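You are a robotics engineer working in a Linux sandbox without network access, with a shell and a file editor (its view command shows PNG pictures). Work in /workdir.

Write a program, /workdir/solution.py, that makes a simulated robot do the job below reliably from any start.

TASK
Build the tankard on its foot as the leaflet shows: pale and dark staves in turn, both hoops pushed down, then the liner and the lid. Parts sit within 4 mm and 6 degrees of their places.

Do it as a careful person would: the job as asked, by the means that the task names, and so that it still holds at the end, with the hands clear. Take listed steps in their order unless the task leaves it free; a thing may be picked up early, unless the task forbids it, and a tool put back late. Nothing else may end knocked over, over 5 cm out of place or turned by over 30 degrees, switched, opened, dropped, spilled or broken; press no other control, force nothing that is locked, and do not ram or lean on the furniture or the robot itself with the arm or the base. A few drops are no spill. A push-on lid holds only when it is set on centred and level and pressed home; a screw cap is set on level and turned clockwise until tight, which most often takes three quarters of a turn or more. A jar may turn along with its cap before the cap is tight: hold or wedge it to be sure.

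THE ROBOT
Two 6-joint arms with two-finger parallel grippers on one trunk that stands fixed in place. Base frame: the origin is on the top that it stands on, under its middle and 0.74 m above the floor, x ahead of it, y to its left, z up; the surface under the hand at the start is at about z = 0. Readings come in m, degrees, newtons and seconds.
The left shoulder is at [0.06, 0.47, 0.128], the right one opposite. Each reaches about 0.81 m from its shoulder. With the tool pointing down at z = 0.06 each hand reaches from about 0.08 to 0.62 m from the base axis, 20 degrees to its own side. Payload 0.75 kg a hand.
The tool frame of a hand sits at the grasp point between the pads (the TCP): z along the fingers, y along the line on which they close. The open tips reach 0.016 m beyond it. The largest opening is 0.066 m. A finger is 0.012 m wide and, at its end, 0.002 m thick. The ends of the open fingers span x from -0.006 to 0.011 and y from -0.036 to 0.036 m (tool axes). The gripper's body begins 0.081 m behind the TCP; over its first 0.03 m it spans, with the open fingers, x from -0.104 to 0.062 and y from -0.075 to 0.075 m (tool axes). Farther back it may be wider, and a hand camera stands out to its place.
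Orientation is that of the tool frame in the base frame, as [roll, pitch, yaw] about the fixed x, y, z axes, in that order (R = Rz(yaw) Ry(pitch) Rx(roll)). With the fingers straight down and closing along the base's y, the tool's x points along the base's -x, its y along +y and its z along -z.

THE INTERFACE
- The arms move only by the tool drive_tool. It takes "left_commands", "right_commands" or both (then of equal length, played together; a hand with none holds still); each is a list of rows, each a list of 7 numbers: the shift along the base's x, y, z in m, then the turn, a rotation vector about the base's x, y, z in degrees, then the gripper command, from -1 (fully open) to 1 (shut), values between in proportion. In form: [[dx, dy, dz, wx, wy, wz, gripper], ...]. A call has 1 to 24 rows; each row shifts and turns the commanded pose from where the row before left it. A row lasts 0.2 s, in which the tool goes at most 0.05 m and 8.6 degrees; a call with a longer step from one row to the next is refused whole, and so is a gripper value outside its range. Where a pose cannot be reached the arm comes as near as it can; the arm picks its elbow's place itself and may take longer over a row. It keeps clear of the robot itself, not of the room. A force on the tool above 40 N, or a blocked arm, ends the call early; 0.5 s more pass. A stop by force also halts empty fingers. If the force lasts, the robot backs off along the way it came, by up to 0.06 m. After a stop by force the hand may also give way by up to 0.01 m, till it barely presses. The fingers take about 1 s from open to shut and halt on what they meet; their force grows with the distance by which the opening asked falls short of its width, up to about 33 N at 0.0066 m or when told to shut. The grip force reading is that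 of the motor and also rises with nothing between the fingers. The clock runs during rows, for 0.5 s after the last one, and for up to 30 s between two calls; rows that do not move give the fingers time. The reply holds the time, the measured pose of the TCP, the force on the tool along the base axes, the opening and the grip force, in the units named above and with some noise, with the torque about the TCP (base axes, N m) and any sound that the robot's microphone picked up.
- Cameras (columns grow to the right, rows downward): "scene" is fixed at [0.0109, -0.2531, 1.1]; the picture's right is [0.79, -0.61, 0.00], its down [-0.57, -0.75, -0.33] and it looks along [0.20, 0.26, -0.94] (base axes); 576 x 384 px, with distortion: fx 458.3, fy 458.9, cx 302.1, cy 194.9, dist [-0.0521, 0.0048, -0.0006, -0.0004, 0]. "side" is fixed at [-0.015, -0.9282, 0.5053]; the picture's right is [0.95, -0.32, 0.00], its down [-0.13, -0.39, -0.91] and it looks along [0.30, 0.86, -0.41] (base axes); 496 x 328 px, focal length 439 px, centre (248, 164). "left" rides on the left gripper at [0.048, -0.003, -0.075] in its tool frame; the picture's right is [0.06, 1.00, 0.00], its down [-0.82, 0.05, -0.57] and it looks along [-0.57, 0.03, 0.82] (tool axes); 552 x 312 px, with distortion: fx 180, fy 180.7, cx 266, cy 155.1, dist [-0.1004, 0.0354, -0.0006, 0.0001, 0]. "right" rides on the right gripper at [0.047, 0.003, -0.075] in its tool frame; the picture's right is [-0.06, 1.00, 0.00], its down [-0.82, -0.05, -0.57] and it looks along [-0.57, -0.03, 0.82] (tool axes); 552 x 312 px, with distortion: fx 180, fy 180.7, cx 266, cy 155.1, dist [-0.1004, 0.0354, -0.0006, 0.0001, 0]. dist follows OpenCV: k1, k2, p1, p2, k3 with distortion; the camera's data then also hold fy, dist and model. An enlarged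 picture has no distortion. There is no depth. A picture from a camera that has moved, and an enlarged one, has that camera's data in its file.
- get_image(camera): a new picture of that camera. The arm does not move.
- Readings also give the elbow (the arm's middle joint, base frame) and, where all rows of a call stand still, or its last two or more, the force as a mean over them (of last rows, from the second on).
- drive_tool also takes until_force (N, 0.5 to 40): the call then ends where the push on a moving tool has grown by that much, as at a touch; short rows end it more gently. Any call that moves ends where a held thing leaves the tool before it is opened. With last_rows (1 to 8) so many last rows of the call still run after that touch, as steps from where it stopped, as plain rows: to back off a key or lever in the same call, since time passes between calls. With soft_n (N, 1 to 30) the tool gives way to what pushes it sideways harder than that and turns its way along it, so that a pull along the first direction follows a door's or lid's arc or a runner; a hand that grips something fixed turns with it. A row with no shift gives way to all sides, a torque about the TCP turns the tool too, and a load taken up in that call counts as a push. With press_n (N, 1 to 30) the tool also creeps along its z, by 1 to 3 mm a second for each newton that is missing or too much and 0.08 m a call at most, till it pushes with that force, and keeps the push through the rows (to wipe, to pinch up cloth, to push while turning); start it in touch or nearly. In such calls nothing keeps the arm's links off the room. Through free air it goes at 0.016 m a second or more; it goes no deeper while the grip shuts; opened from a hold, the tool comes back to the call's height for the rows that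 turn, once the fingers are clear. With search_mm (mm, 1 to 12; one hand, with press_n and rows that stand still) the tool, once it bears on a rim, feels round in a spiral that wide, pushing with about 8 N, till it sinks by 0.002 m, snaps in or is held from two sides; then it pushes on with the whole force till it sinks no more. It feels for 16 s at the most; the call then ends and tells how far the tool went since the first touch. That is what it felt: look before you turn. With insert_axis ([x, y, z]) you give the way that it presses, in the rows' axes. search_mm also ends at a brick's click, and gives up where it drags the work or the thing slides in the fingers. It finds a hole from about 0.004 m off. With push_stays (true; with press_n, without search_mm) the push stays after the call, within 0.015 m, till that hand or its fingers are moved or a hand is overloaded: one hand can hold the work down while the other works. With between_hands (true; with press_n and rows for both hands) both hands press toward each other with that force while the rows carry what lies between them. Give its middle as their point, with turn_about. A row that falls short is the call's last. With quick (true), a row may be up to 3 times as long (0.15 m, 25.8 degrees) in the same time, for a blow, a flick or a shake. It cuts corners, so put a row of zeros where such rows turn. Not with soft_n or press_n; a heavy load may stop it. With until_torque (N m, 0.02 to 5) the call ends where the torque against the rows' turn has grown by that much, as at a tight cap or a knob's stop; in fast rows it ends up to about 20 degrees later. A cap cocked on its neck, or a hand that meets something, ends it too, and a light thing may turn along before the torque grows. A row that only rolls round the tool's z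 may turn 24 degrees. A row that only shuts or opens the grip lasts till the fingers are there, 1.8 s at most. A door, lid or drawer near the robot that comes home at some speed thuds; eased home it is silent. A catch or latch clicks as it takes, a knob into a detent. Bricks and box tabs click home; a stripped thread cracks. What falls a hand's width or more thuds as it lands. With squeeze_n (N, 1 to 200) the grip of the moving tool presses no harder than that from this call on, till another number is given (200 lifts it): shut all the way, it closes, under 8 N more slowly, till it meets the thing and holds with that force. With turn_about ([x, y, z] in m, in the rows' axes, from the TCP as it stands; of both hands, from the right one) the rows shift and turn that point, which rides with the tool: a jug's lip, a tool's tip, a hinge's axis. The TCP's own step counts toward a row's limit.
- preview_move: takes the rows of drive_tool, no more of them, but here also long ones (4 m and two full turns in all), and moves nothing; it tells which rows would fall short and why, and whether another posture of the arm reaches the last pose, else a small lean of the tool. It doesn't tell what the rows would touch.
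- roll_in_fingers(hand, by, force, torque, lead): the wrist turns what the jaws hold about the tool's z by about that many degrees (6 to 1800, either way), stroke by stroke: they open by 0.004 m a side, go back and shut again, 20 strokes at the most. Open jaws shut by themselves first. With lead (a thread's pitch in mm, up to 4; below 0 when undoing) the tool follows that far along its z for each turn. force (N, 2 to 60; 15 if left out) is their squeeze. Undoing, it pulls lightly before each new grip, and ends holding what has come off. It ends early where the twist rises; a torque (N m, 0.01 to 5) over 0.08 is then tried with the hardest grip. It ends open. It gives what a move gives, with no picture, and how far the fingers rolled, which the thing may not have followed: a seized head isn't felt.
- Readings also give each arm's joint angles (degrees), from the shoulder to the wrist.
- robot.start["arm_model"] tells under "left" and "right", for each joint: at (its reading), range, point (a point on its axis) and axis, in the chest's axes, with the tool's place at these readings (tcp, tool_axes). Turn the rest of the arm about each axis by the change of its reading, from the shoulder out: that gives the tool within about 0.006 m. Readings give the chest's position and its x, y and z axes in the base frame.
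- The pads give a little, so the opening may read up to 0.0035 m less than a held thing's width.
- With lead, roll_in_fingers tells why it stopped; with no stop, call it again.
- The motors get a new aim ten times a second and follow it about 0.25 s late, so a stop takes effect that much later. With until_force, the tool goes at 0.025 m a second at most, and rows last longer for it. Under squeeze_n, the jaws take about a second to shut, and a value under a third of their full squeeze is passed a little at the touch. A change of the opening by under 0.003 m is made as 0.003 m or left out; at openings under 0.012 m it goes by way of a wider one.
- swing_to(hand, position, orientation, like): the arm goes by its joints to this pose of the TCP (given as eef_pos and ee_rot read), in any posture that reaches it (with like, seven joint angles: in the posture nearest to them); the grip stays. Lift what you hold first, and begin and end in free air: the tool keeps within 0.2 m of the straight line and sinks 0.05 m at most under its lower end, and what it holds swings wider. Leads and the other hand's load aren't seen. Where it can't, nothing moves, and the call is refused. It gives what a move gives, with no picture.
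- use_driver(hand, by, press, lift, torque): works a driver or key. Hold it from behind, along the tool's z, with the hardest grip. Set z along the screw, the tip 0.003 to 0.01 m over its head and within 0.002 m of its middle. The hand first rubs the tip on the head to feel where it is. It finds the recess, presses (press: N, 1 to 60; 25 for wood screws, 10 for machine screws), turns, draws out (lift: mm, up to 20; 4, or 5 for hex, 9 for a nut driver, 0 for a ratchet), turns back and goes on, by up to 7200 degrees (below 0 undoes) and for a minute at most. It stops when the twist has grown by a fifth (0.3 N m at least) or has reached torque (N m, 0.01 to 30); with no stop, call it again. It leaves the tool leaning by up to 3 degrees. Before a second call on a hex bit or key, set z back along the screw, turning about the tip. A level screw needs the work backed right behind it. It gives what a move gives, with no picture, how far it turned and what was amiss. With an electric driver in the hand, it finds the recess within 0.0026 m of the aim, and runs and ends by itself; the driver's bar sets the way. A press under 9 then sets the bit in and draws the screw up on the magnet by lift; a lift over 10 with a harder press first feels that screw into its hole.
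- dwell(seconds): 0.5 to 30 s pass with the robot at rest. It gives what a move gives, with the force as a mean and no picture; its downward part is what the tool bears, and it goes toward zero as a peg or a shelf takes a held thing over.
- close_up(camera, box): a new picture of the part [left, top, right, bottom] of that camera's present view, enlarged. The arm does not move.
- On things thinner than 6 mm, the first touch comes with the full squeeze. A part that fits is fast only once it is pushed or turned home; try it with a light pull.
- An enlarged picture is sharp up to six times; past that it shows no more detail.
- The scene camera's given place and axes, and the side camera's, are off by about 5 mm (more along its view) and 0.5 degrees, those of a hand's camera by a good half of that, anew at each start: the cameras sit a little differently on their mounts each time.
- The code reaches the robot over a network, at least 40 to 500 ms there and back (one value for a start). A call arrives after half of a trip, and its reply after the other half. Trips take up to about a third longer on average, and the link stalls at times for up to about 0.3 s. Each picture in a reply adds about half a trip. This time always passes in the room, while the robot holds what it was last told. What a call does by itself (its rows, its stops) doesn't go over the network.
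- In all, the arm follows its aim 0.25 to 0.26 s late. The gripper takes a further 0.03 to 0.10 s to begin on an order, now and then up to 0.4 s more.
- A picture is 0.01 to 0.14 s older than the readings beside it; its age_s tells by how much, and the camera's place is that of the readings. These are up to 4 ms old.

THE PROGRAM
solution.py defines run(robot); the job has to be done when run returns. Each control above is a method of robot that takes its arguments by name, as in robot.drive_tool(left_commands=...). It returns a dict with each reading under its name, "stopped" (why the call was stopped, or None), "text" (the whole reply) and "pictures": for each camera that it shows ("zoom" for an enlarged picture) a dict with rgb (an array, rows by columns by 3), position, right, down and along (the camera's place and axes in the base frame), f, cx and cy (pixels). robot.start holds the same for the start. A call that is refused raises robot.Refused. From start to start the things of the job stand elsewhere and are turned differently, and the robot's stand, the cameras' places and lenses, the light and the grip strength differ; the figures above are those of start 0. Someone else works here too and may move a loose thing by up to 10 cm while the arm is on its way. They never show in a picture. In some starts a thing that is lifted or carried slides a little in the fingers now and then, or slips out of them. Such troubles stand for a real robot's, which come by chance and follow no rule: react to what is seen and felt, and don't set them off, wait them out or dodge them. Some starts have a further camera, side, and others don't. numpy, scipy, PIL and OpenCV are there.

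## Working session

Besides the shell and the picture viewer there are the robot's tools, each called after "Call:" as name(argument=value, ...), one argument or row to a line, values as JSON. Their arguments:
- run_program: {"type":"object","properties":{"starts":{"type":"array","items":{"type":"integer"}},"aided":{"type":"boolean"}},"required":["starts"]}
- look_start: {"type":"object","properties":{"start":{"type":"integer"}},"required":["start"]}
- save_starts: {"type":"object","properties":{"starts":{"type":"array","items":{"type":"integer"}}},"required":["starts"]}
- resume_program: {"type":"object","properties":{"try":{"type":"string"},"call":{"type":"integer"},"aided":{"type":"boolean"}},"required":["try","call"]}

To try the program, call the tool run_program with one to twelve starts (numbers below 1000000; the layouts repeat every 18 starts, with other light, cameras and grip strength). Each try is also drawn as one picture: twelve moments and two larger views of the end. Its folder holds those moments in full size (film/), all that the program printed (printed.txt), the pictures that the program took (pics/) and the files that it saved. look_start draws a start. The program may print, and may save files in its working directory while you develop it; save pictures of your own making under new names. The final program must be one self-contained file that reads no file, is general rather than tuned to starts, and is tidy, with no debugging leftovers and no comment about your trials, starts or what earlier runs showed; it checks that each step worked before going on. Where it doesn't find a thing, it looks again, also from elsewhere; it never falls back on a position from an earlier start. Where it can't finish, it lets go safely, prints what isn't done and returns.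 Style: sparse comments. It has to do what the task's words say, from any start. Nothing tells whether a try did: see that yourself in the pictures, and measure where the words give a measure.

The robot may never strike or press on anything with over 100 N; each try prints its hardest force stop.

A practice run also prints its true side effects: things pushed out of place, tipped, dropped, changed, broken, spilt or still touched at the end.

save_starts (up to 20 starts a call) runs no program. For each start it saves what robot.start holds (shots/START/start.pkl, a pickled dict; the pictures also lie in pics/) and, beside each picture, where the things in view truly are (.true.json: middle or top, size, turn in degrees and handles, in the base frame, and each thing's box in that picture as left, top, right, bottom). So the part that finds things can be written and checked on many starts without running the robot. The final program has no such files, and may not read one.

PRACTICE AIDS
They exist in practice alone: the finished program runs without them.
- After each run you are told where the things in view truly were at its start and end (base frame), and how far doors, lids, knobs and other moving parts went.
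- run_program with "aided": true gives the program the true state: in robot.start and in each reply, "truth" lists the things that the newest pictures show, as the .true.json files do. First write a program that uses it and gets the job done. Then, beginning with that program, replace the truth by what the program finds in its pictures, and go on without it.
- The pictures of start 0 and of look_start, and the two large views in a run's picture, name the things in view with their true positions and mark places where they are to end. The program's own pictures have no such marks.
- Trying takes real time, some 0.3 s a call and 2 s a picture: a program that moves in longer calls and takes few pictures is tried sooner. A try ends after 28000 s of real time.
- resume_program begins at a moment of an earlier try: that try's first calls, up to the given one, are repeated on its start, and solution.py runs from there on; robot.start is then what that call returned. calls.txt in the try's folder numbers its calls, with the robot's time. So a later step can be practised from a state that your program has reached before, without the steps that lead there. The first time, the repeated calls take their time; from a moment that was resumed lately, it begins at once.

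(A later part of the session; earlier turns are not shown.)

```bash
cd /workdir && ls -la . src runs && cat mk.sh dev_tail.py e5.py
```

```text
.:
total 188
drwxr-xr-x  8 agent agent  4096 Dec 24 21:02 .
drwxr-xr-x 22 root  root   4096 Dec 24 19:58 ..
-rw-r--r--  1 agent agent  2952 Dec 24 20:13 ba.pkl
-rw-r--r--  1 agent agent  5238 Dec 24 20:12 ba.py
-rw-r--r--  1 agent agent  4282 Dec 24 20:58 ba2.pkl
-rw-r--r--  1 agent agent  3980 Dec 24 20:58 ba2.py
-rw-r--r--  1 agent agent  1991 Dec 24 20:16 cal0.py
-rw-r--r--  1 agent agent  1333 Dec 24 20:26 dev_tail.py
-rw-r--r--  1 agent agent  2041 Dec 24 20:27 e1.py
-rw-r--r--  1 agent agent  1285 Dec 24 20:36 e2.py
-rw-r--r--  1 agent agent  1356 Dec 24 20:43 e3.py
-rw-r--r--  1 agent agent  1464 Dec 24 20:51 e4.py
-rw-r--r--  1 agent agent   448 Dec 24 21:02 e5.py
-rw-r--r--  1 agent agent  1070 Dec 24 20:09 exp_head.py
-rw-r--r--  1 agent agent  2165 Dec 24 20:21 fing.py
-rw-r--r--  1 agent agent  1365 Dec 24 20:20 fr.py
-rw-r--r--  1 agent agent   972 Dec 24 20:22 fr2.py
-rw-r--r--  1 agent agent  1821 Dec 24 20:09 kin.py
-rw-r--r--  1 agent agent  1213 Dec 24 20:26 lib.py
-rw-r--r--  1 agent agent   368 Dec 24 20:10 logpics.py
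-rwxr-xr-x  1 agent agent   180 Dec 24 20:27 mk.sh
-rw-r--r--  1 agent agent   306 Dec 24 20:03 mont.py
drwxr-xr-x  2 agent agent  4096 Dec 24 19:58 pics
drwxr-xr-x 14 agent agent  4096 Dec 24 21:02 runs
-rw-r--r--  1 agent agent  3575 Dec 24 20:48 sfit.py
drwxr-xr-x 20 agent agent  4096 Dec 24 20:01 shots
-rw-r--r--  1 agent agent 45041 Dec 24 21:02 solution.py
drwxr-xr-x  2 agent agent  4096 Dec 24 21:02 src
drwxr-xr-x  3 agent agent  4096 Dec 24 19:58 start0
-rw-r--r--  1 agent agent   662 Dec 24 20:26 t1.py
-rw-r--r--  1 agent agent   543 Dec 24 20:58 t2.py
-rw-r--r--  1 agent agent  1012 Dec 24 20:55 t3.py
drwxr-xr-x  2 agent agent  4096 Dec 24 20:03 v
-rw-r--r--  1 agent agent  1830 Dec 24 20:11 vis.py

runs:
total 56
drwxr-xr-x 14 agent agent 4096 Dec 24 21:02 .
drwxr-xr-x  8 agent agent 4096 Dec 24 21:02 ..
drwxr-xr-x  4 agent agent 4096 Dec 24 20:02 002_start0
drwxr-xr-x  4 agent agent 4096 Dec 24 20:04 003_start8
drwxr-xr-x  4 agent agent 4096 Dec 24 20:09 004_start16
drwxr-xr-x  4 agent agent 4096 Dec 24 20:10 005_start16
drwxr-xr-x  4 agent agent 4096 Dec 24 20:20 006_start1
drwxr-xr-x  4 agent agent 4096 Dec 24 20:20 006_start16
drwxr-xr-x  4 agent agent 4096 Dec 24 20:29 007_start16
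drwxr-xr-x  4 agent agent 4096 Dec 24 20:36 008_start16
drwxr-xr-x  4 agent agent 4096 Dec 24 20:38 009_start16
drwxr-xr-x  4 agent agent 4096 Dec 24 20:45 010_start16
drwxr-xr-x  4 agent agent 4096 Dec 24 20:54 011_start0
drwxr-xr-x  4 agent agent 4096 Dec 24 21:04 012_start0

src:
total 64
drwxr-xr-x 2 agent agent  4096 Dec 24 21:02 .
drwxr-xr-x 8 agent agent  4096 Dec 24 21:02 ..
-rw-r--r-- 1 agent agent  2194 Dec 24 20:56 a_math.py
-rw-r--r-- 1 agent agent  8280 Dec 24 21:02 b_vision.py
-rw-r--r-- 1 agent agent  4553 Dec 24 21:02 c_jig.py
-rw-r--r-- 1 agent agent  2450 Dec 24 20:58 c_parts.py
-rw-r--r-- 1 agent agent 15883 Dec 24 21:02 d_arm.py
-rw-r--r-- 1 agent agent  3367 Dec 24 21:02 e_bench.py
-rw-r--r-- 1 agent agent  6533 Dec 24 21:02 f_staves.py
#!/bin/bash
# dev build: src + experiment file + logging tail
cd /workdir; cat src/*.py $1 dev_tail.py > solution.py; python3 -c "import ast;ast.parse(open('solution.py').read())"


# ---- dev logging
import pickle
LOG=[]
class Rec:
    def __init__(s,robot): s._r=robot; s.start=robot.start; s.Refused=robot.Refused; s.n=0; s.last=None
    def __getattr__(s,name):
        f=getattr(s._r,name)
        def g(**k):
            r=f(**k); s.n+=1
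            if 'truth' in r and r.get('pictures'): s.truth=r['truth']
            if r.get('stopped'): note('STOP',name,r['stopped'])
            if 'left_eef_pos' in r:
                s.last=r
                ex=[l for l in r['text'].split('\n') if not l.startswith(('t:','left','right','chest'))]
                if ex: note('TEXT',ex)
            return r
        return g
REC=None; LINES=[]
def note(*a):
    with np.printoptions(precision=2,suppress=True,linewidth=200):
        LINES.append(f'[{REC.n if REC else 0}] '+' '.join(f'{x:.2f}' if isinstance(x,float) else str(x) for x in a))
def keep(tag,view,**k):
    v=View.__new__(View); v.__dict__.update(view.__dict__); v.rgb=view.rgb.astype(np.uint8)
    LOG.append(dict(tag=tag,n=REC.n,view=v.__dict__,**k))
def run(robot):
    global REC
    REC=Rec(robot)
    try: main(REC)
    except Exception:
        import traceback; LINES.append(traceback.format_exc()); print(traceback.format_exc()[-600:])
    finally:
        open('log.txt','w').write('\n'.join(LINES)+'\n'); pickle.dump(LOG,open('log.pkl','wb'))

def main(robot):
    job=Job(robot); job.calibrate(); B=job.bench
    for angle in (30,60,90):
        side=1 if angle%60==0 else -1; arm=job.arms[side]; job.use(arm)
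        for key in sorted(k for k in B.racked if k[0]==side):
            G=job.choose_grasp(arm,B.racked[key],angle)
            if G is not None: break
        held=job.pick_stave(arm,B.racked[key],G); del B.racked[key]
        job.place_stave(arm,held,angle)
    job.park(arm)
```

```bash
cd /workdir && cat src/a_math.py src/b_vision.py src/c_jig.py src/c_parts.py
```

```text
"""Builds the stave tankard on its foot with two arms.

All planning is done in the frame of the jig (origin on the bench under the
middle of the foot). The hand cameras measure where each hand truly is by
fitting the jig's edges, and a filter turns that into a calibration of the arm.
"""
import itertools

import cv2
import numpy as np
from scipy.ndimage import gaussian_filter1d
from scipy.spatial import ConvexHull
from scipy.spatial.transform import Rotation

rad = np.radians
deg = np.degrees
norm = np.linalg.norm
UP = np.array([0.0, 0.0, 1.0])
DOWN = np.diag([-1.0, 1.0, -1.0])


class Trouble(Exception):
    """A step did not work."""


# ---------------------------------------------------------------- geometry

def turn(v):
    return cv2.Rodrigues(np.asarray(v, float))[0]


def turn_of(R):
    v = 0.5 * np.array([R[2, 1] - R[1, 2], R[0, 2] - R[2, 0], R[1, 0] - R[0, 1]])
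    s, c = norm(v), 0.5 * (np.trace(R) - 1)
    if c < -0.9:
        return Rotation.from_matrix(R).as_rotvec()
    return v * (np.arctan2(s, c) / s if s > 1e-9 else 1.0)


def rx(a):
    c, s = np.cos(a), np.sin(a)
    return np.array([[1, 0, 0], [0, c, -s], [0, s, c]])


def ry(a):
    c, s = np.cos(a), np.sin(a)
    return np.array([[c, 0, s], [0, 1, 0], [-s, 0, c]])


def rz(a):
    c, s = np.cos(a), np.sin(a)
    return np.array([[c, -s, 0], [s, c, 0], [0, 0, 1]])


def pose(p=(0, 0, 0), R=np.eye(3)):
    T = np.eye(4)
    T[:3, :3], T[:3, 3] = R, p
    return T


def inv(T):
    return pose(-T[:3, :3].T @ T[:3, 3], T[:3, :3].T)


def apply(T, P):
    return np.asarray(P, float) @ T[:3, :3].T + T[:3, 3]


def twist(x):
    return pose(x[:3], turn(x[3:]))


def twist_of(T):
    return np.r_[T[:3, 3], turn_of(T[:3, :3])]


def moved(T, d):
    return pose(T[:3, 3] + d, T[:3, :3])


def raised(T, dz):
    return moved(T, UP * dz)


def unit(v):
    v = np.asarray(v, float)
    return v / (norm(v, axis=-1, keepdims=True) + 1e-12)


def wrap(a):
    return (a + np.pi) % (2 * np.pi) - np.pi


def polar(r, a, z=0.0):
    return np.array([r * np.cos(a), r * np.sin(a), z])


def lean(T):
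    return np.arccos(np.clip(T[2, 2], -1, 1))


def heading(T):
    return np.arctan2(T[1, 0], T[0, 0])


# ------------------------------------------------------------------ vision

class View:
    """One picture with its lens. Points are given in the camera's frame."""

    def __init__(self, picture):
        self.rgb = np.asarray(picture["rgb"]).astype(np.float32)
        self.f = np.array([picture["f"], picture.get("fy", picture["f"])], float)
        self.c = np.array([picture["cx"], picture["cy"]], float) - 0.5
        self.dist = np.asarray(picture.get("dist", np.zeros(5)), float)
        self.size = np.array(self.rgb.shape[1::-1])
        u, _, v = np.linalg.svd(np.array([picture[k] for k in ("right", "down", "along")]).T)
        self.told = pose(picture["position"], u @ v)

    def pixels(self, X):
        xy = X[..., :2] / np.maximum(X[..., 2:], 1e-3)
        if self.dist.any():
            xy = np.clip(xy, -3, 3)
            x, y = xy[..., 0], xy[..., 1]
            k1, k2, p1, p2 = self.dist[:4]
            r = x * x + y * y
            k = 1 + k1 * r + k2 * r * r
            xy = np.stack([x * k + 2 * p1 * x * y + p2 * (r + 2 * x * x),
                           y * k + p1 * (r + 2 * y * y) + 2 * p2 * x * y], -1)
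        return xy * self.f + self.c

    def shows(self, X, border=3):
        uv = self.pixels(X)
        return (X[..., 2] > 0.02) & np.all((uv > border) & (uv < self.size - 1 - border), -1)

    def colours(self, uv, image=None):
        uv = np.clip(uv, -5, 5000).astype(np.float32)
        flat = uv.reshape(-1, uv.shape[-2], 2)
        out = cv2.remap(self.rgb if image is None else image, flat[..., 0], flat[..., 1],
                        cv2.INTER_LINEAR, borderMode=cv2.BORDER_REPLICATE)
        return out.reshape(uv.shape[:-1] + out.shape[2:])


def greenness(rgb):
    return (rgb[..., 1] - rgb[..., 0]) / (rgb[..., 1] + rgb[..., 0] + 20)


# What changes across an edge, from its inner side to its outer side.
ANY, GREEN_INSIDE, GREEN_OUTSIDE, DARK_INSIDE, DARK_OUTSIDE = range(5)
CONTRAST = np.array([[0, 0, 0], [1, -1, 0], [-1, 1, 0], [1, 0, 0], [-1, 0, 0]], np.float32)


def line(a, b, n, kind=ANY):
    """Edge samples, as rows of point, direction and kind; the inside lies to the left."""
    a, b = np.asarray(a, float), np.asarray(b, float)
    s = (np.arange(n)[:, None] + 0.5) / n
    return np.c_[a + s * (b - a), np.tile(unit(b - a), (n, 1)), np.full(n, kind)]


def circle(r, z, n, kind=ANY):
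    a = np.arange(n) * 2 * np.pi / n
    c, s = np.cos(a), np.sin(a)
    return np.c_[r * c, r * s, np.full(n, z), -s, c, np.zeros(n), np.full(n, kind)]


def placed(T, edges):
    return np.c_[apply(T, edges[:, :3]), edges[:, 3:6] @ T[:3, :3].T, edges[:, 6]]


def solid(T, corners):
    """The convex hull of some points of a thing at T, as planes."""
    return np.unique(ConvexHull(corners).equations.round(7), axis=0) @ inv(T)


def hidden(P, eye, solids):
    """Which points lie behind one of the solids."""
    out = np.zeros(len(P), bool)
    for planes in solids:
        rate = (P - eye) @ planes[:, :3].T
        t = -(planes[:, :3] @ eye + planes[:, 3]) / np.where(np.abs(rate) < 1e-9, 1e-9, rate)
        enter, leave = np.where(rate < 0, t, 0).max(1).clip(0), np.where(rate < 0, 1, t).min(1).clip(None, 1)
        out |= enter < leave
    return out


def find_edges(view, T, edges, reach):
    """Looks across each model edge for the nearest strong one in the picture."""
    X = apply(T, edges[:, :3])
    uv = view.pixels(X)
    along = unit(view.pixels(X + 1e-4 * edges[:, 3:6] @ T[:3, :3].T) - uv)
    across = np.c_[-along[:, 1], along[:, 0]]
    s = np.arange(-reach - 3, reach + 3.01, 0.5)
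    spots = uv[:, None] + s[:, None] * across[:, None]
    strip = sum(view.colours(spots + o * along[:, None]) for o in (-1, 0, 1)) / 3
    slope = 2 * gaussian_filter1d(strip, 1.5, axis=1, order=1)
    kind = edges[:, 6].astype(int)
    power = np.where((kind == ANY)[:, None], norm(slope, axis=2) / 1.5, (slope * CONTRAST[kind][:, None]).sum(2))
    peak = np.zeros_like(power)
    peak[:, 6:-6] = power[:, 6:-6] * (power[:, 6:-6] >= np.maximum(power[:, 5:-7], power[:, 7:-5]))
    green = greenness(strip) > 0.025
    peak *= np.where((kind == GREEN_INSIDE)[:, None], np.roll(green, 5, 1), True)
    peak *= np.where((kind == GREEN_OUTSIDE)[:, None], np.roll(green, -5, 1), True)
    k = (np.sqrt(np.maximum(peak, 0)) * np.exp(-0.5 * (s / reach) ** 2)).argmax(1).clip(1, len(s) - 2)
    i = np.arange(len(k))
    a, b, c = power[i, k - 1], power[i, k], power[i, k + 1]
    offset = s[k] + 0.25 * np.clip((a - c) / np.minimum(a - 2 * b + c, -1e-6), -1, 1)
    return uv + offset[:, None] * across, across, peak[i, k] > 3.0


class Fit:
    """Pose T of a thing in the camera's frame, fitted to its edges.

    model(eye) gives the edges that can be seen from eye. spread is the prior's
    covariance in the thing's own frame.
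    """

    def __init__(self, views, model, T, spread, reaches, start=None):
        prior = np.linalg.inv(spread)
        x = np.zeros(6) if start is None else twist_of(inv(T) @ start)
        self.T, self.cov = T @ twist(x), np.linalg.inv(prior)
        self.count, self.share, self.info, self.x = 0, 0.0, np.zeros((6, 6)), x
        for reach in reaches:
            edges = model(inv(self.T)[:3, 3])
            found, total = [], 0
            for view in views:
                seen = edges[view.shows(apply(self.T, edges[:, :3]))]
                if len(seen):
                    uv, across, ok = find_edges(view, self.T, seen, reach)
                    found.append((view, seen[ok, :3], uv[ok], across[ok]))
                    total += len(seen)
            if not sum(len(f[1]) for f in found):
                self.count, self.share = 0, 0.0
                return

            def misses(y):
                M = T @ twist(y)
                return np.concatenate([((v.pixels(apply(M, P)) - uv) * n).sum(1) for v, P, uv, n in found])

            for scale in np.maximum(0.35, reach * np.array([0.4, 0.25, 0.15, 0.12])):
                r = misses(x)
                J = np.stack([(misses(x + d) - r) / 1e-5 for d in np.eye(6) * 1e-5], 1)
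                w = 1 / (1 + (r / scale / 2) ** 2) ** 2 / (1.5 * scale) ** 2
                self.info = J.T @ (J * w[:, None])
                x = x - np.linalg.solve(self.info + prior, J.T @ (w * r) + prior @ x)
            self.T, self.cov = T @ twist(x), np.linalg.inv(self.info + prior)
            self.count = int((np.abs(misses(x)) < 0.8).sum())
            self.share = self.count / total
        self.x = x


def spread_of(shifts, turns, about=(0, 0, 0)):
    """Covariance of a pose from deviations in m and degrees; the turns are about the given point."""
    A = np.eye(6)
    A[:3, 3:] = np.cross(about, np.eye(3)).T
    return A @ np.diag(np.r_[np.broadcast_to(shifts, 3), rad(np.broadcast_to(turns, 3))] ** 2) @ A.T


def twists(X):
    M = np.tile(np.eye(4), (len(X), 1, 1))
    M[:, :3, :3], M[:, :3, 3] = Rotation.from_rotvec(X[:, 3:]).as_matrix(), X[:, :3]
    return M


def contrast(views, edges, poses, gap):
    """For each pose, how strongly the pictures change across the edges."""
    total = 0
    for view in views:
        turned = poses[:, :3, :3].transpose(0, 2, 1)
        X = edges[:, :3] @ turned + poses[:, None, :3, 3]
        uv = view.pixels(X)
        across = unit(view.pixels(X + 1e-4 * edges[:, 3:6] @ turned) - uv)[..., ::-1] * [-gap, gap]
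        step = view.colours(uv + across) - view.colours(uv - across)
        kind = edges[:, 6].astype(int)
        power = np.where(kind == ANY, norm(step, axis=2) / 1.5, (step * CONTRAST[kind]).sum(2))
        total = total + (np.tanh(power / 35) * view.shows(X)).mean(1)
    return total


def search(views, model, T, spread, gaps=(5, 3, 2), draws=900):
    """A Fit that first looks all over the prior."""
    rng = np.random.default_rng(0)
    edges = model(inv(T)[:3, 3])
    X, fits = np.zeros((1, 6)), [Fit(views, model, T, spread, (6, 4, 2.5, 2))]
    for k, gap in enumerate(gaps if len(edges) else ()):
        X = X[rng.integers(len(X), size=draws)] + 0.35 ** k * rng.multivariate_normal(np.zeros(6), spread, draws)
        X = X[np.argsort(-contrast(views, edges, T @ twists(X), gap))[:25]]
    fits += [Fit(views, model, T, spread, (5, 3, 2), T @ twist(x)) for x in X[:12:3]]
    return max(fits, key=lambda f: f.count)


# ----------------------------------------------------------------- the jig

PLATE_HALF, PLATE_TOP = 0.0698, 0.008
RACK_X, RACK_Y, RACK_HALF, RACK_TOP = 0.005, 0.145, (0.1448, 0.0179), 0.0197
FOOT_RADIUS, RIM_RADIUS, RIM_TOP = 0.0562, 0.0482, 0.0233
BOSS_RADIUS, BOSS_TOP = 0.0345, 0.0241


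def block_outline(middle, half, top, eye, pitch):
    corners = np.array([[-1, -1], [1, -1], [1, 1], [-1, 1]]) * half + middle
    out = []
    for a, b in zip(corners, np.roll(corners, -1, 0)):
        faces_eye = (b - a)[1] * (eye[0] - a[0]) - (b - a)[0] * (eye[1] - a[1]) > 0
        z = 0.0012 if faces_eye else top
        out.append(line([*a, z], [*b, z], round(norm(b - a) / pitch), GREEN_INSIDE))
    return np.vstack(out)


def jig_edges(eye):
    rim = circle(FOOT_RADIUS, RIM_TOP, 60, GREEN_OUTSIDE)
    side = line([BOSS_RADIUS, -0.007, BOSS_TOP], [BOSS_RADIUS, 0.007, BOSS_TOP], 4, DARK_OUTSIDE)
    return np.vstack(
        [block_outline([0, 0], PLATE_HALF, PLATE_TOP, eye, 0.005),
         rim[(rim[:, :2] * (eye[:2] - rim[:, :2])).sum(1) < -0.0003],
         circle(RIM_RADIUS, RIM_TOP, 48, DARK_INSIDE)]
        + [block_outline([RACK_X, y], RACK_HALF, RACK_TOP, eye, 0.005) for y in (RACK_Y, -RACK_Y)]
        + [placed(pose(R=rz(rad(30 * k))), side) for k in range(12)])


def jig_patches(margin):
    """Points on the jig's green tops, and points on what is not green beside them."""
    x, y = [g.ravel() for g in np.mgrid[-0.2:0.201:0.008, -0.2:0.201:0.008]]
    rack = np.maximum(np.abs(x - RACK_X) - RACK_HALF[0], np.abs(np.abs(y) - RACK_Y) - RACK_HALF[1])
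    plate = np.maximum(np.maximum(np.abs(x), np.abs(y)) - PLATE_HALF, FOOT_RADIUS - np.hypot(x, y))
    gap = np.minimum(rack, plate)
    P = np.c_[x, y, np.where(rack < plate, RACK_TOP, PLATE_TOP)]
    return P[gap < -0.001], P[(gap > 0.005) & (gap < margin)]


def jig_scores(view, poses):
    """How well the green in the picture matches the jig at each of these poses in the camera's frame."""
    green = cv2.GaussianBlur(np.clip(greenness(view.rgb) / 0.05, 0, 1), (0, 0), 1.5)
    inside, outside = jig_patches(0.02)
    P = np.vstack([inside, outside])
    weight = np.r_[np.full(len(inside), 1 / len(inside)), np.full(len(outside), -1 / len(outside))]
    out = []
    for chunk in np.array_split(np.array(poses), len(poses) // 200 + 1):
        X = P @ chunk[:, :3, :3].transpose(0, 2, 1) + chunk[:, None, :3, 3]
        out.append((view.colours(view.pixels(X), green) * view.shows(X, 0)) @ weight)
    return np.concatenate(out)


def find_jig(view):
    """The jig's pose in the base frame from a picture, and how well it matched."""
    to_camera = inv(view.told)
    best = np.array([0.33, 0.0, 0.0])
    for span, step in (((0.2, 0.2, 0.2), (0.016, 0.016, 0.1)), ((0.016, 0.016, 0.06), (0.004, 0.004, 0.02))):
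        grid = best + np.array(list(itertools.product(*[np.arange(-a, a + 1e-6, d) for a, d in zip(span, step)])))
        scores = jig_scores(view, [to_camera @ pose([x, y, 0], rz(a)) for x, y, a in grid])
        best = grid[scores.argmax()]
    return pose([best[0], best[1], 0], rz(best[2])), scores.max()


# The fingertips' outline in the tool's frame.
TIP_Z, TIP_X, OPEN = 0.016, 0.0035, 0.066


def finger_edges(eye):
    near, far, w = 0.0085, -0.0014, OPEN / 2
    one = np.vstack([line([far, w, TIP_Z], [near, w, TIP_Z], 8, DARK_INSIDE),
                     line([far - 0.0037, w, -0.006], [far - 0.0003, w, 0.014], 10, DARK_INSIDE),
                     line([near, w + 0.0032, 0.015], [near, w + 0.0185, 0.002], 10, DARK_INSIDE)])
    return np.vstack([one * [1, 1, 1, -1, -1, -1, 1], one * [1, -1, 1, 1, -1, 1, 1]])


def finger_corners(width, side, length=0.097):
    s = np.array([0, length]).repeat(4)
    x, back = np.tile([-1, 1], 4), np.tile([0, 0, 1, 1], 2)
    return np.c_[TIP_X + x * (0.005 + 0.28 * s), side * (width / 2 + 0.02 * s + back * (0.002 + 0.33 * s)), TIP_Z - s]


def between(corners, pairs, n):
    return np.vstack([np.linspace(corners[a], corners[b], n) for a, b in pairs])


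def hand_points(width):
    """Points on the outside of the hand, in the tool's frame."""
    fingers = [between(finger_corners(width, s), [(k, k + 4) for k in range(4)], 7) for s in (1, -1)]
    body = [[x, y, -0.081] for x in np.linspace(-0.104, 0.062, 7) for y in np.linspace(-0.075, 0.075, 6)]
    camera = [[x, y, z] for x, z in ((0.036, -0.066), (0.07, -0.058), (0.085, -0.08)) for y in (-0.025, 0, 0.025)]
    wrist = [polar(0.055, a, -0.2) for a in np.arange(6) * np.pi / 3]
    return np.vstack(fingers + [body, camera, wrist])


# --------------------------------------------------------------- the parts

SLOT_RADIUS, GROOVE_FLOOR, RACK_STAVE = 0.0348, 0.012, (0.138, 0.004)
STAVE_LENGTH, STAVE_HALF, TOP_TAPER = 0.125, 0.0092, 0.0006
# A stave's frame lies under the middle of its flat inner face, with x outward.
# Its three sections: thickness, from, to.
STAVE_SECTIONS = ((0.013, 0.002, 0.036), (0.011, 0.036, 0.096), (0.009, 0.096, 0.119))


def stave_point(thickness, angle, z):
    return polar(SLOT_RADIUS + thickness, angle, z) - [SLOT_RADIUS, 0, 0]


STAVE_CORE = np.array([stave_point(t, a, z) for a in (-0.25, 0.25) for t, z in
                       ((0.0015, 0), (0.012, 0), (0.0085, 0.118), (0.006, 0.1247), (0.002, 0.1247))])


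def rack_place(side, k):
    return pose([RACK_X + (k - 2.5) * 0.045, side * RACK_STAVE[0], RACK_STAVE[1]], rz(side * np.pi / 2))


def slot_place(angle):
    return pose(polar(SLOT_RADIUS, rad(angle), GROOVE_FLOOR), rz(rad(angle)))


def stave_edges(eye):
    half, top, out = rad(15), STAVE_LENGTH, []
    sight = eye[:2] + [SLOT_RADIUS, 0]
    facing = np.arctan2(sight[1], sight[0])
    for s in (1, -1):
        def across(inner, outer, z, n):
            return line(stave_point(inner, s * half, z), stave_point(outer, s * half, z), n)

        def upright(thickness, angle, low, high):
            return line(stave_point(thickness, angle, low + 0.002), stave_point(thickness, angle, high - 0.001),
                        int((high - low) / 0.004))

        side = np.sin(s * facing - half) > 0
        if side or eye[0] < 0:
            out.append(upright(0.0012, s * half, 0.002, 0.119))
        for thickness, low, high in STAVE_SECTIONS:
            graze = np.arccos(min(1, (SLOT_RADIUS + thickness) / norm(sight)))
            if side or abs(wrap(s * half - facing)) < graze:
                out.append(upright(thickness, s * half, low, high))
            elif abs(wrap(facing + s * graze)) < half:
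                out.append(upright(thickness, facing + s * graze, low, high))
        if side:
            out += [across(0.0025, 0.012, 0.002, 12), across(0.0116, 0.0124, 0.036, 4), across(0.0095, 0.01, 0.096, 4)]
        out.append(across(0.0025, 0.0058, top, 8) - [0, s * TOP_TAPER, 0, 0, 0, 0, 0])
    rim = [stave_point(0.0064, a, top) for a in np.linspace(-0.22, 0.22, 5)]
    out += [line(a, b, 2) for a, b in zip(rim, rim[1:])] + [line([0.0006, -0.008, top], [0.0006, 0.008, top], 8)]
    return np.vstack(out)
```

```bash
cd /workdir && cat src/d_arm.py
```

```text
# ---------------------------------------------------------------- the arms

JOINTS = [0, 1, 3, 4, 5, 6]
ROW_SHIFT, ROW_TURN = 0.04, rad(8)


class Arm:
    """One arm: its kinematics, its calibration against the jig and its moves."""

    def __init__(self, robot, side):
        self.robot, self.side = robot, side
        model = robot.start["arm_model"][side]
        point = np.array(model["point"]) + robot.start["chest position"]
        self.shoulder = point[1]
        self.upper, self.fore = norm(point[3] - point[1]), norm(point[5] - point[3])
        self.hand = norm(np.array(model["tcp"]) + robot.start["chest position"] - point[5])
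        self.crook = np.arccos((point[3] - point[1])[2] / self.upper) * np.sign(model["at"][1] + 11) - rad(model["at"][1])
        sense = np.sign(model["axis"][0][2])
        self.sense = np.array([sense, 1, 1, sense, 1, sense])
        self.limits = np.sort(rad(np.array(model["range"])[JOINTS]) * self.sense[:, None], 1)
        self.read(robot.start)
        self.lens = View(robot.start["pictures"][side])
        self.mount = inv(self.told) @ self.lens.told
        self.way = np.zeros(6)
        # How far the command must lead each joint for it to move up, or down.
        self.lead = rad([[0.14, -0.3, -0.1, 0.14, 0.22, 0.2], [-0.14, -1.9, -0.8, -0.14, -0.22, -0.2]])
        self.command, self.grip = self.forward(self.q - rad([0, 0.87, 0.38, 0, 0, 0])), -1.0
        # Calibration: joint offsets, sag, the camera's seat and the base's place.
        self.jig = np.eye(4)
        self.state = np.zeros(21)
        self.cov = np.diag(np.r_[rad([2, 2, 2.5, 3, 3, 3]), rad([0.3, 0.5, 1.0]), [0.003] * 3, rad([0.4] * 3),
                                 [0.015, 0.015, 0.003], rad([0.4, 0.4, 1.5])] ** 2)
        self.fixed_at = None

    # -- kinematics

    def frames(self, q):
        base = rz(q[0])
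        elbow = self.shoulder + base @ ry(q[1] + self.crook)[:, 2] * self.upper
        R = base @ ry(q[1] + q[2])
        wrist = elbow + R[:, 2] * self.fore
        R = R @ rz(q[3]) @ ry(q[4]) @ rz(q[5])
        return elbow, wrist, pose(wrist + R[:, 2] * self.hand, R)

    def forward(self, q):
        return self.frames(q)[2]

    def stretch(self, T):
        return norm(T[:3, 3] - T[:3, 2] * self.hand - self.shoulder)

    def inverse(self, T):
        w = T[:3, 3] - T[:3, 2] * self.hand - self.shoulder
        d, a, b = norm(w), self.upper, self.fore
        bend = np.arccos(np.clip((d * d - a * a - b * b) / (2 * a * b), -1, 1))
        upper = np.arctan2(np.hypot(w[0], w[1]), w[2]) - np.arctan2(b * np.sin(bend), a + b * np.cos(bend))
        base = np.arctan2(w[1], w[0])
        R = (rz(base) @ ry(upper + bend)).T @ T[:3, :3]
        return np.array([base, upper - self.crook, bend + self.crook, np.arctan2(R[1, 2], R[0, 2]),
                         np.arccos(np.clip(R[2, 2], -1, 1)), np.arctan2(R[2, 1], -R[2, 0])])

    def offsets(self, q, state):
        fore = q[1] + q[2]
        wrist = np.sin(fore) * np.cos(q[4]) + np.cos(fore) * np.sin(q[4]) * np.cos(q[3])
        return state[:6] + [0, state[6] * (np.sin(q[1] + self.crook) + 0.6 * np.sin(fore)),
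                            state[7] * np.sin(fore), 0, state[8] * wrist, 0]

    def tool_at(self, q, state=None):
        state = self.state if state is None else state
        return twist(state[15:]) @ inv(self.jig) @ self.forward(q + self.offsets(q, state))

    def seat(self, state=None):
        return self.mount @ twist((self.state if state is None else state)[9:15])

    def tool(self):
        return self.tool_at(self.q)

    def camera(self):
        return self.tool() @ self.seat()

    def joints_for(self, T):
        """The readings at which the tool truly is at T, and how much room is left to the limits."""
        own = self.jig @ inv(twist(self.state[15:])) @ T
        q = self.inverse(own)
        q = q - self.offsets(q - self.state[:6], self.state)
        span = self.upper + self.fore
        spare = min(span - 0.002 - self.stretch(own), span - 0.002 - self.stretch(self.forward(q)),
                    0.15 * (np.minimum(q - self.limits[:, 0], self.limits[:, 1] - q).min() - rad(2)),
                    0.15 * (q[4] - rad(12)), 0.15 * (q[2] - self.crook - rad(6)))
        return q, spare

    # -- calibration

    def linearised(self, measure):
        T = measure(self.state)
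        return T, np.stack([twist_of(inv(T) @ measure(self.state + d)) / 1e-5 for d in np.eye(21) * 1e-5], 1)

    def learn(self, H, fit, floor):
        noise = np.linalg.inv(fit.info + np.eye(6)) + np.diag(floor ** 2)
        plain = np.linalg.solve(fit.info + np.eye(6), np.linalg.inv(fit.cov) @ fit.x)
        gain = self.cov @ H.T @ np.linalg.inv(H @ self.cov @ H.T + noise)
        self.state = self.state + gain @ plain
        self.cov = self.cov - gain @ H @ self.cov

    def seat_camera(self):
        """Finds how the camera sits on the open hand from the fingertips in its picture."""
        view = self.look()
        T, H = self.linearised(lambda s: inv(self.seat(s)))
        spread = spread_of(0.003, 0.3)
        starts = [T @ pose(d) for d in itertools.product((-0.003, 0, 0.003), repeat=3)]
        fit = max((Fit([view], finger_edges, T, spread, (4, 3, 2), s) for s in starts), key=lambda f: f.count)
        if fit.share > 0.6:
            self.learn(H, fit, np.r_[[0.0002] * 3, [rad(0.1)] * 3])
        return fit.share > 0.6

    def locate(self, views, marks):
        """Corrects the calibration by the fixed edges, marks(eye), in pictures taken from the present pose."""
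        if self.fixed_at is not None:
            drift = rad(0.03) + min(0.002 * np.abs(self.q - self.fixed_at).max(), rad(0.1))
            self.cov[:6, :6] += np.eye(6) * drift ** 2
        for _ in range(1 if self.fixed_at is not None else 2):
            T, H = self.linearised(lambda s: inv(self.tool_at(self.q, s) @ self.seat(s)))
            spread = H @ self.cov @ H.T
            fit = Fit(views, marks, T, spread, (5, 3, 2, 1.5))
            if fit.share < 0.55 or self.fixed_at is None:
                wide = spread + spread_of(0.004, 0.7)
                poses = T @ twists(np.random.default_rng(0).multivariate_normal(np.zeros(6), wide, 1500))
                fits = [Fit(views, marks, T, wide, (12, 8, 5, 3, 2), poses[i])
                        for i in np.argsort(-jig_scores(views[0], poses))[:5]]
                best = max(fits, key=lambda f: f.count)
                fit = best if best.count > 1.15 * fit.count else fit
            if fit.count < 45 or fit.share < 0.35:
                return None
            before = self.cov
            self.learn(H, fit, np.r_[[0.0001] * 3, [rad(0.05)] * 3])
            if self.fixed_at is None:
                self.cov, self.fixed_at = before, self.q
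        self.fixed_at = self.q
        return fit

    # -- pictures

    def look(self):
        return View(self.robot.get_image(camera=self.side)["pictures"][self.side])

    def zoom(self, X, margin=6):
        """An enlarged picture round these points of the camera's frame."""
        uv = self.lens.pixels(X)
        half = ((np.ptp(uv, axis=0) / 2 + margin) / self.lens.size).max().clip(0.09, 0.49) * self.lens.size
        middle = ((uv.min(0) + uv.max(0)) / 2).clip(half, self.lens.size - half)
        box = [int(v) for v in np.r_[middle - half, middle + half]]
        return View(self.robot.close_up(camera=self.side, box=box)["pictures"]["zoom"])

    def fingers(self):
        return [solid(self.tool(), finger_corners(self.width, s)) for s in (1, -1)]

    # -- moves

    def read(self, reply):
        key = self.side + "_"
        self.told = pose(reply[key + "eef_pos"], Rotation.from_euler("xyz", reply[key + "ee_rot"], degrees=True).as_matrix())
        q = rad(np.array(reply[key + "joint angles"])[JOINTS]) * self.sense
        F = self.forward(q)
        J = np.stack([twist_of(inv(F) @ self.forward(q + d)) / 1e-5 for d in np.eye(6) * 1e-5], 1)
        w = np.array([25.0, 25.0, 25.0, 1, 1, 1])[:, None]
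        miss = twist_of(inv(F) @ self.told)[:, None]
        self.q = q + np.linalg.solve((J * w).T @ (J * w) + np.eye(6), (J * w).T @ (miss * w))[:, 0]
        self.width = reply[key + "grip_width"]
        self.force = np.array(reply[key + "contact_force"])
        self.stopped = reply["stopped"]

    def aim(self):
        return self.inverse(self.command)

    def rows_to(self, T):
        shift, spin = T[:3, 3] - self.command[:3, 3], turn_of(T[:3, :3] @ self.command[:3, :3].T)
        n = max(1, int(np.ceil(max(norm(shift) / 0.048, norm(spin) / rad(8.4)))))
        self.command = T
        return [[*map(float, shift / n), *map(float, deg(spin) / n), self.grip]] * n

    def send(self, rows, **options):
        for i in range(0, len(rows), 24):
            self.read(self.robot.drive_tool(**{self.side + "_commands": rows[i:i + 24]}, **options))
            if self.stopped:
                self.command, self.way = self.told, np.zeros(6)
                return False
        return True

    def still(self, n=1):
        return [[0.0] * 6 + [self.grip]] * n

    def set_grip(self, width, wait=1, **options):
        self.grip = float(np.clip(1 - 2 * width / OPEN, -1, 1))
        return self.send(self.still(wait), **options)

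    def rows_along(self, path, gently):
        """Rows through joint readings, each joint's command leading it across its dead band."""
        rows, at, lead = [], self.q.copy(), self.aim() - self.q
        for q in path:
            go = np.abs(q - at) > rad([0.035, 0.05, 0.05, 0.08, 0.08, 0.15])
            way = np.where(go, np.sign(q - at), self.way)
            usual = np.where(way > 0, self.lead[0], self.lead[1])
            lead = np.where(way != self.way, usual, np.where(go, np.clip(lead, usual - rad(0.5), usual + rad(0.5)), lead))
            if gently and (way != self.way)[1]:
                rows += self.rows_to(self.forward(at + lead))
            self.way, at = way, np.where(go, q, at)
            rows += self.rows_to(self.forward(at + lead))
        return rows

    def follow(self, path, gently=False, rest=1, **options):
        return self.send(self.rows_along(path, gently) + self.still(rest), **options)

    def settle(self, T, back, point=(0, 0, 0), tolerance=0.001, tries=6):
        """Comes in to T from a little way back, again and again, till the given point of the tool is within tolerance.

        The joints stick in very small moves, so each of them gets a run-up.
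        """
        goal = self.joints_for(T)[0]
        points = np.array([point, point, (0, 0, 0)])
        run_up = self.joints_for(moved(T, back))[0] - goal
        least = rad([0.3, 0.4, 0.5, 0.55, 0.5, 0.5])
        choices = [np.where(np.abs(run_up) < least, least * signs, run_up) for signs in itertools.product((1, -1), repeat=6)]
        run_up = min(choices, key=lambda d: norm(apply(self.tool_at(goal + d), points) - apply(T, points) - back))
        bias = np.zeros(6)
        for _ in range(tries):
            if not self.follow([goal + bias + s * run_up for s in (1, 1, 0.5, 0)], gently=True):
                break
            miss = apply(self.tool(), point) - apply(T, point)
            note('settle', miss * 1e3, deg(self.q - goal))
            if norm(miss[:2]) < tolerance and abs(miss[2]) < 0.001 + 2 * tolerance:
                return True
            bias = np.clip(bias + 0.65 * (goal - self.q), -rad(1.5), rad(1.5))
        return False

    def line(self, A, B, step=ROW_SHIFT):
        """Poses from A to B on a straight line, turning the way that the wrist allows."""
        qa, qb = self.joints_for(A)[0], self.joints_for(B)[0]
        R = B[:3, :3] @ A[:3, :3].T
        yaw = np.arctan2(R[1, 0] - R[0, 1], R[0, 0] + R[1, 1])
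        wanted = (qb - qa)[0] - (qb - qa)[5]
        yaw = wanted + wrap(yaw - wanted)
        swing = turn_of(rz(-yaw) @ R)
        shift = B[:3, 3] - A[:3, 3]
        n = max(1, int(np.ceil(max(norm(shift) / step, np.hypot(yaw, norm(swing)) / ROW_TURN))))
        return [pose(A[:3, 3] + s * shift, rz(s * yaw) @ turn(s * swing) @ A[:3, :3]) for s in np.arange(1, n + 1) / n]

    def through(self, poses, step=ROW_SHIFT):
        out = [self.tool()]
        for T in poses:
            out += self.line(out[-1], T, step)
        return out[1:]

    def go(self, *poses, step=ROW_SHIFT, **options):
        path = [self.joints_for(T) for T in self.through(poses, step)]
        if min(spare for _, spare in path) < -0.004:
            raise Trouble(f"the {self.side} arm cannot reach")
        return self.follow([q for q, _ in path], **options)

    def tools_at(self, Q):
        """The tool's poses for many joint readings at once."""
        Q = Q + self.offsets(self.q, self.state)
        base = Rotation.from_euler("z", Q[:, :1])
        upper = base * Rotation.from_euler("y", Q[:, 1:2] + self.crook)
        fore = base * Rotation.from_euler("y", Q[:, 1:2] + Q[:, 2:3])
        M = np.tile(np.eye(4), (len(Q), 1, 1))
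        M[:, :3, :3] = (fore * Rotation.from_euler("ZYZ", Q[:, 3:])).as_matrix()
        M[:, :3, 3] = self.shoulder + upper.apply(UP * self.upper) + fore.apply(UP * self.fore) + M[:, :3, 2] * self.hand
        return twist(self.state[15:]) @ inv(self.jig) @ M

    def route(self, goal, points, ground):
        """Joint readings from here to goal that keep these points of the tool above the ground."""
        s = np.linspace(0, 1, 31)[:, None]
        bumps = np.maximum(0, 1 - 3 * np.abs(s - [1 / 3, 2 / 3]))
        rng = np.random.default_rng(0)
        width = rad([6, 10, 14, 8, 14, 10])

        def paths(X):
            Q = self.q + s * (goal - self.q) + bumps @ X
            low = np.minimum(self.limits[:, 0] + rad(3), np.minimum(self.q, goal))
            high = np.maximum(self.limits[:, 1] - rad(3), np.maximum(self.q, goal))
            low[[2, 4]] = np.minimum([self.crook + rad(15), rad(15)], np.minimum(self.q, goal)[[2, 4]])
            return Q.clip(low, high)

        def judge(X):
            Q = paths(X)
            M = self.tools_at(Q.reshape(-1, 6))
            depth = ground.depth(points @ M[:, :3, :3].transpose(0, 2, 1) + M[:, None, :3, 3]).max(1).reshape(len(X), -1)
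            length = norm(np.diff(Q, axis=1), axis=2).sum(1)
            allowed = np.maximum(0, np.maximum(depth[:, :1] * (1 - 5 * s.T), depth[:, -1:] * (5 * s.T - 4)))
            over = np.maximum(0, depth - allowed)
            return length + 60 * over.sum(1) + 200 * over.max(1), over.max(1)

        best = np.zeros((1, 2, 6))
        for k in range(24):
            cost, over = judge(best)
            if over[0] < 0.001 and (k == 0 or k % 8 == 0):
                return paths(best[:1])[0]
            X = best[rng.integers(len(best), size=200)] + rng.normal(size=(200, 2, 6)) * width * 0.7 ** (k % 8)
            X = np.concatenate([best, X])
            best = X[np.argsort(judge(X)[0])[:8]]
        if judge(best)[1][0] > 0.005:
            raise Trouble(f"there is no free way for the {self.side} arm")
        return paths(best[:1])[0]

    def travel(self, T, ground, load=(), speed=1.0):
        """Goes to T round what stands about, with the points of a load given in the tool's frame."""
        goal, spare = self.joints_for(T)
        if spare < -0.004:
            raise Trouble(f"the {self.side} arm cannot reach")
        Q = self.route(goal, np.vstack([hand_points(self.width), *load]), ground)
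        M = self.tools_at(Q)
        steps = np.maximum(np.abs(np.diff(Q, axis=0)).max(1) / rad(7), norm(np.diff(M[:, :3, 3], axis=0), axis=1) / ROW_SHIFT)
        time = np.r_[0, np.cumsum(steps + 1e-6)] / speed
        ticks = np.linspace(0, time[-1], int(time[-1]) + 2)
        ticks = np.r_[ticks[1:-1], (ticks[-2] + 3 * ticks[-1]) / 4, ticks[-1]]
        if not self.follow(np.stack([np.interp(ticks, time, q) for q in Q.T], 1), rest=2):
            raise Trouble(f"the {self.side} arm was stopped on its way")
```

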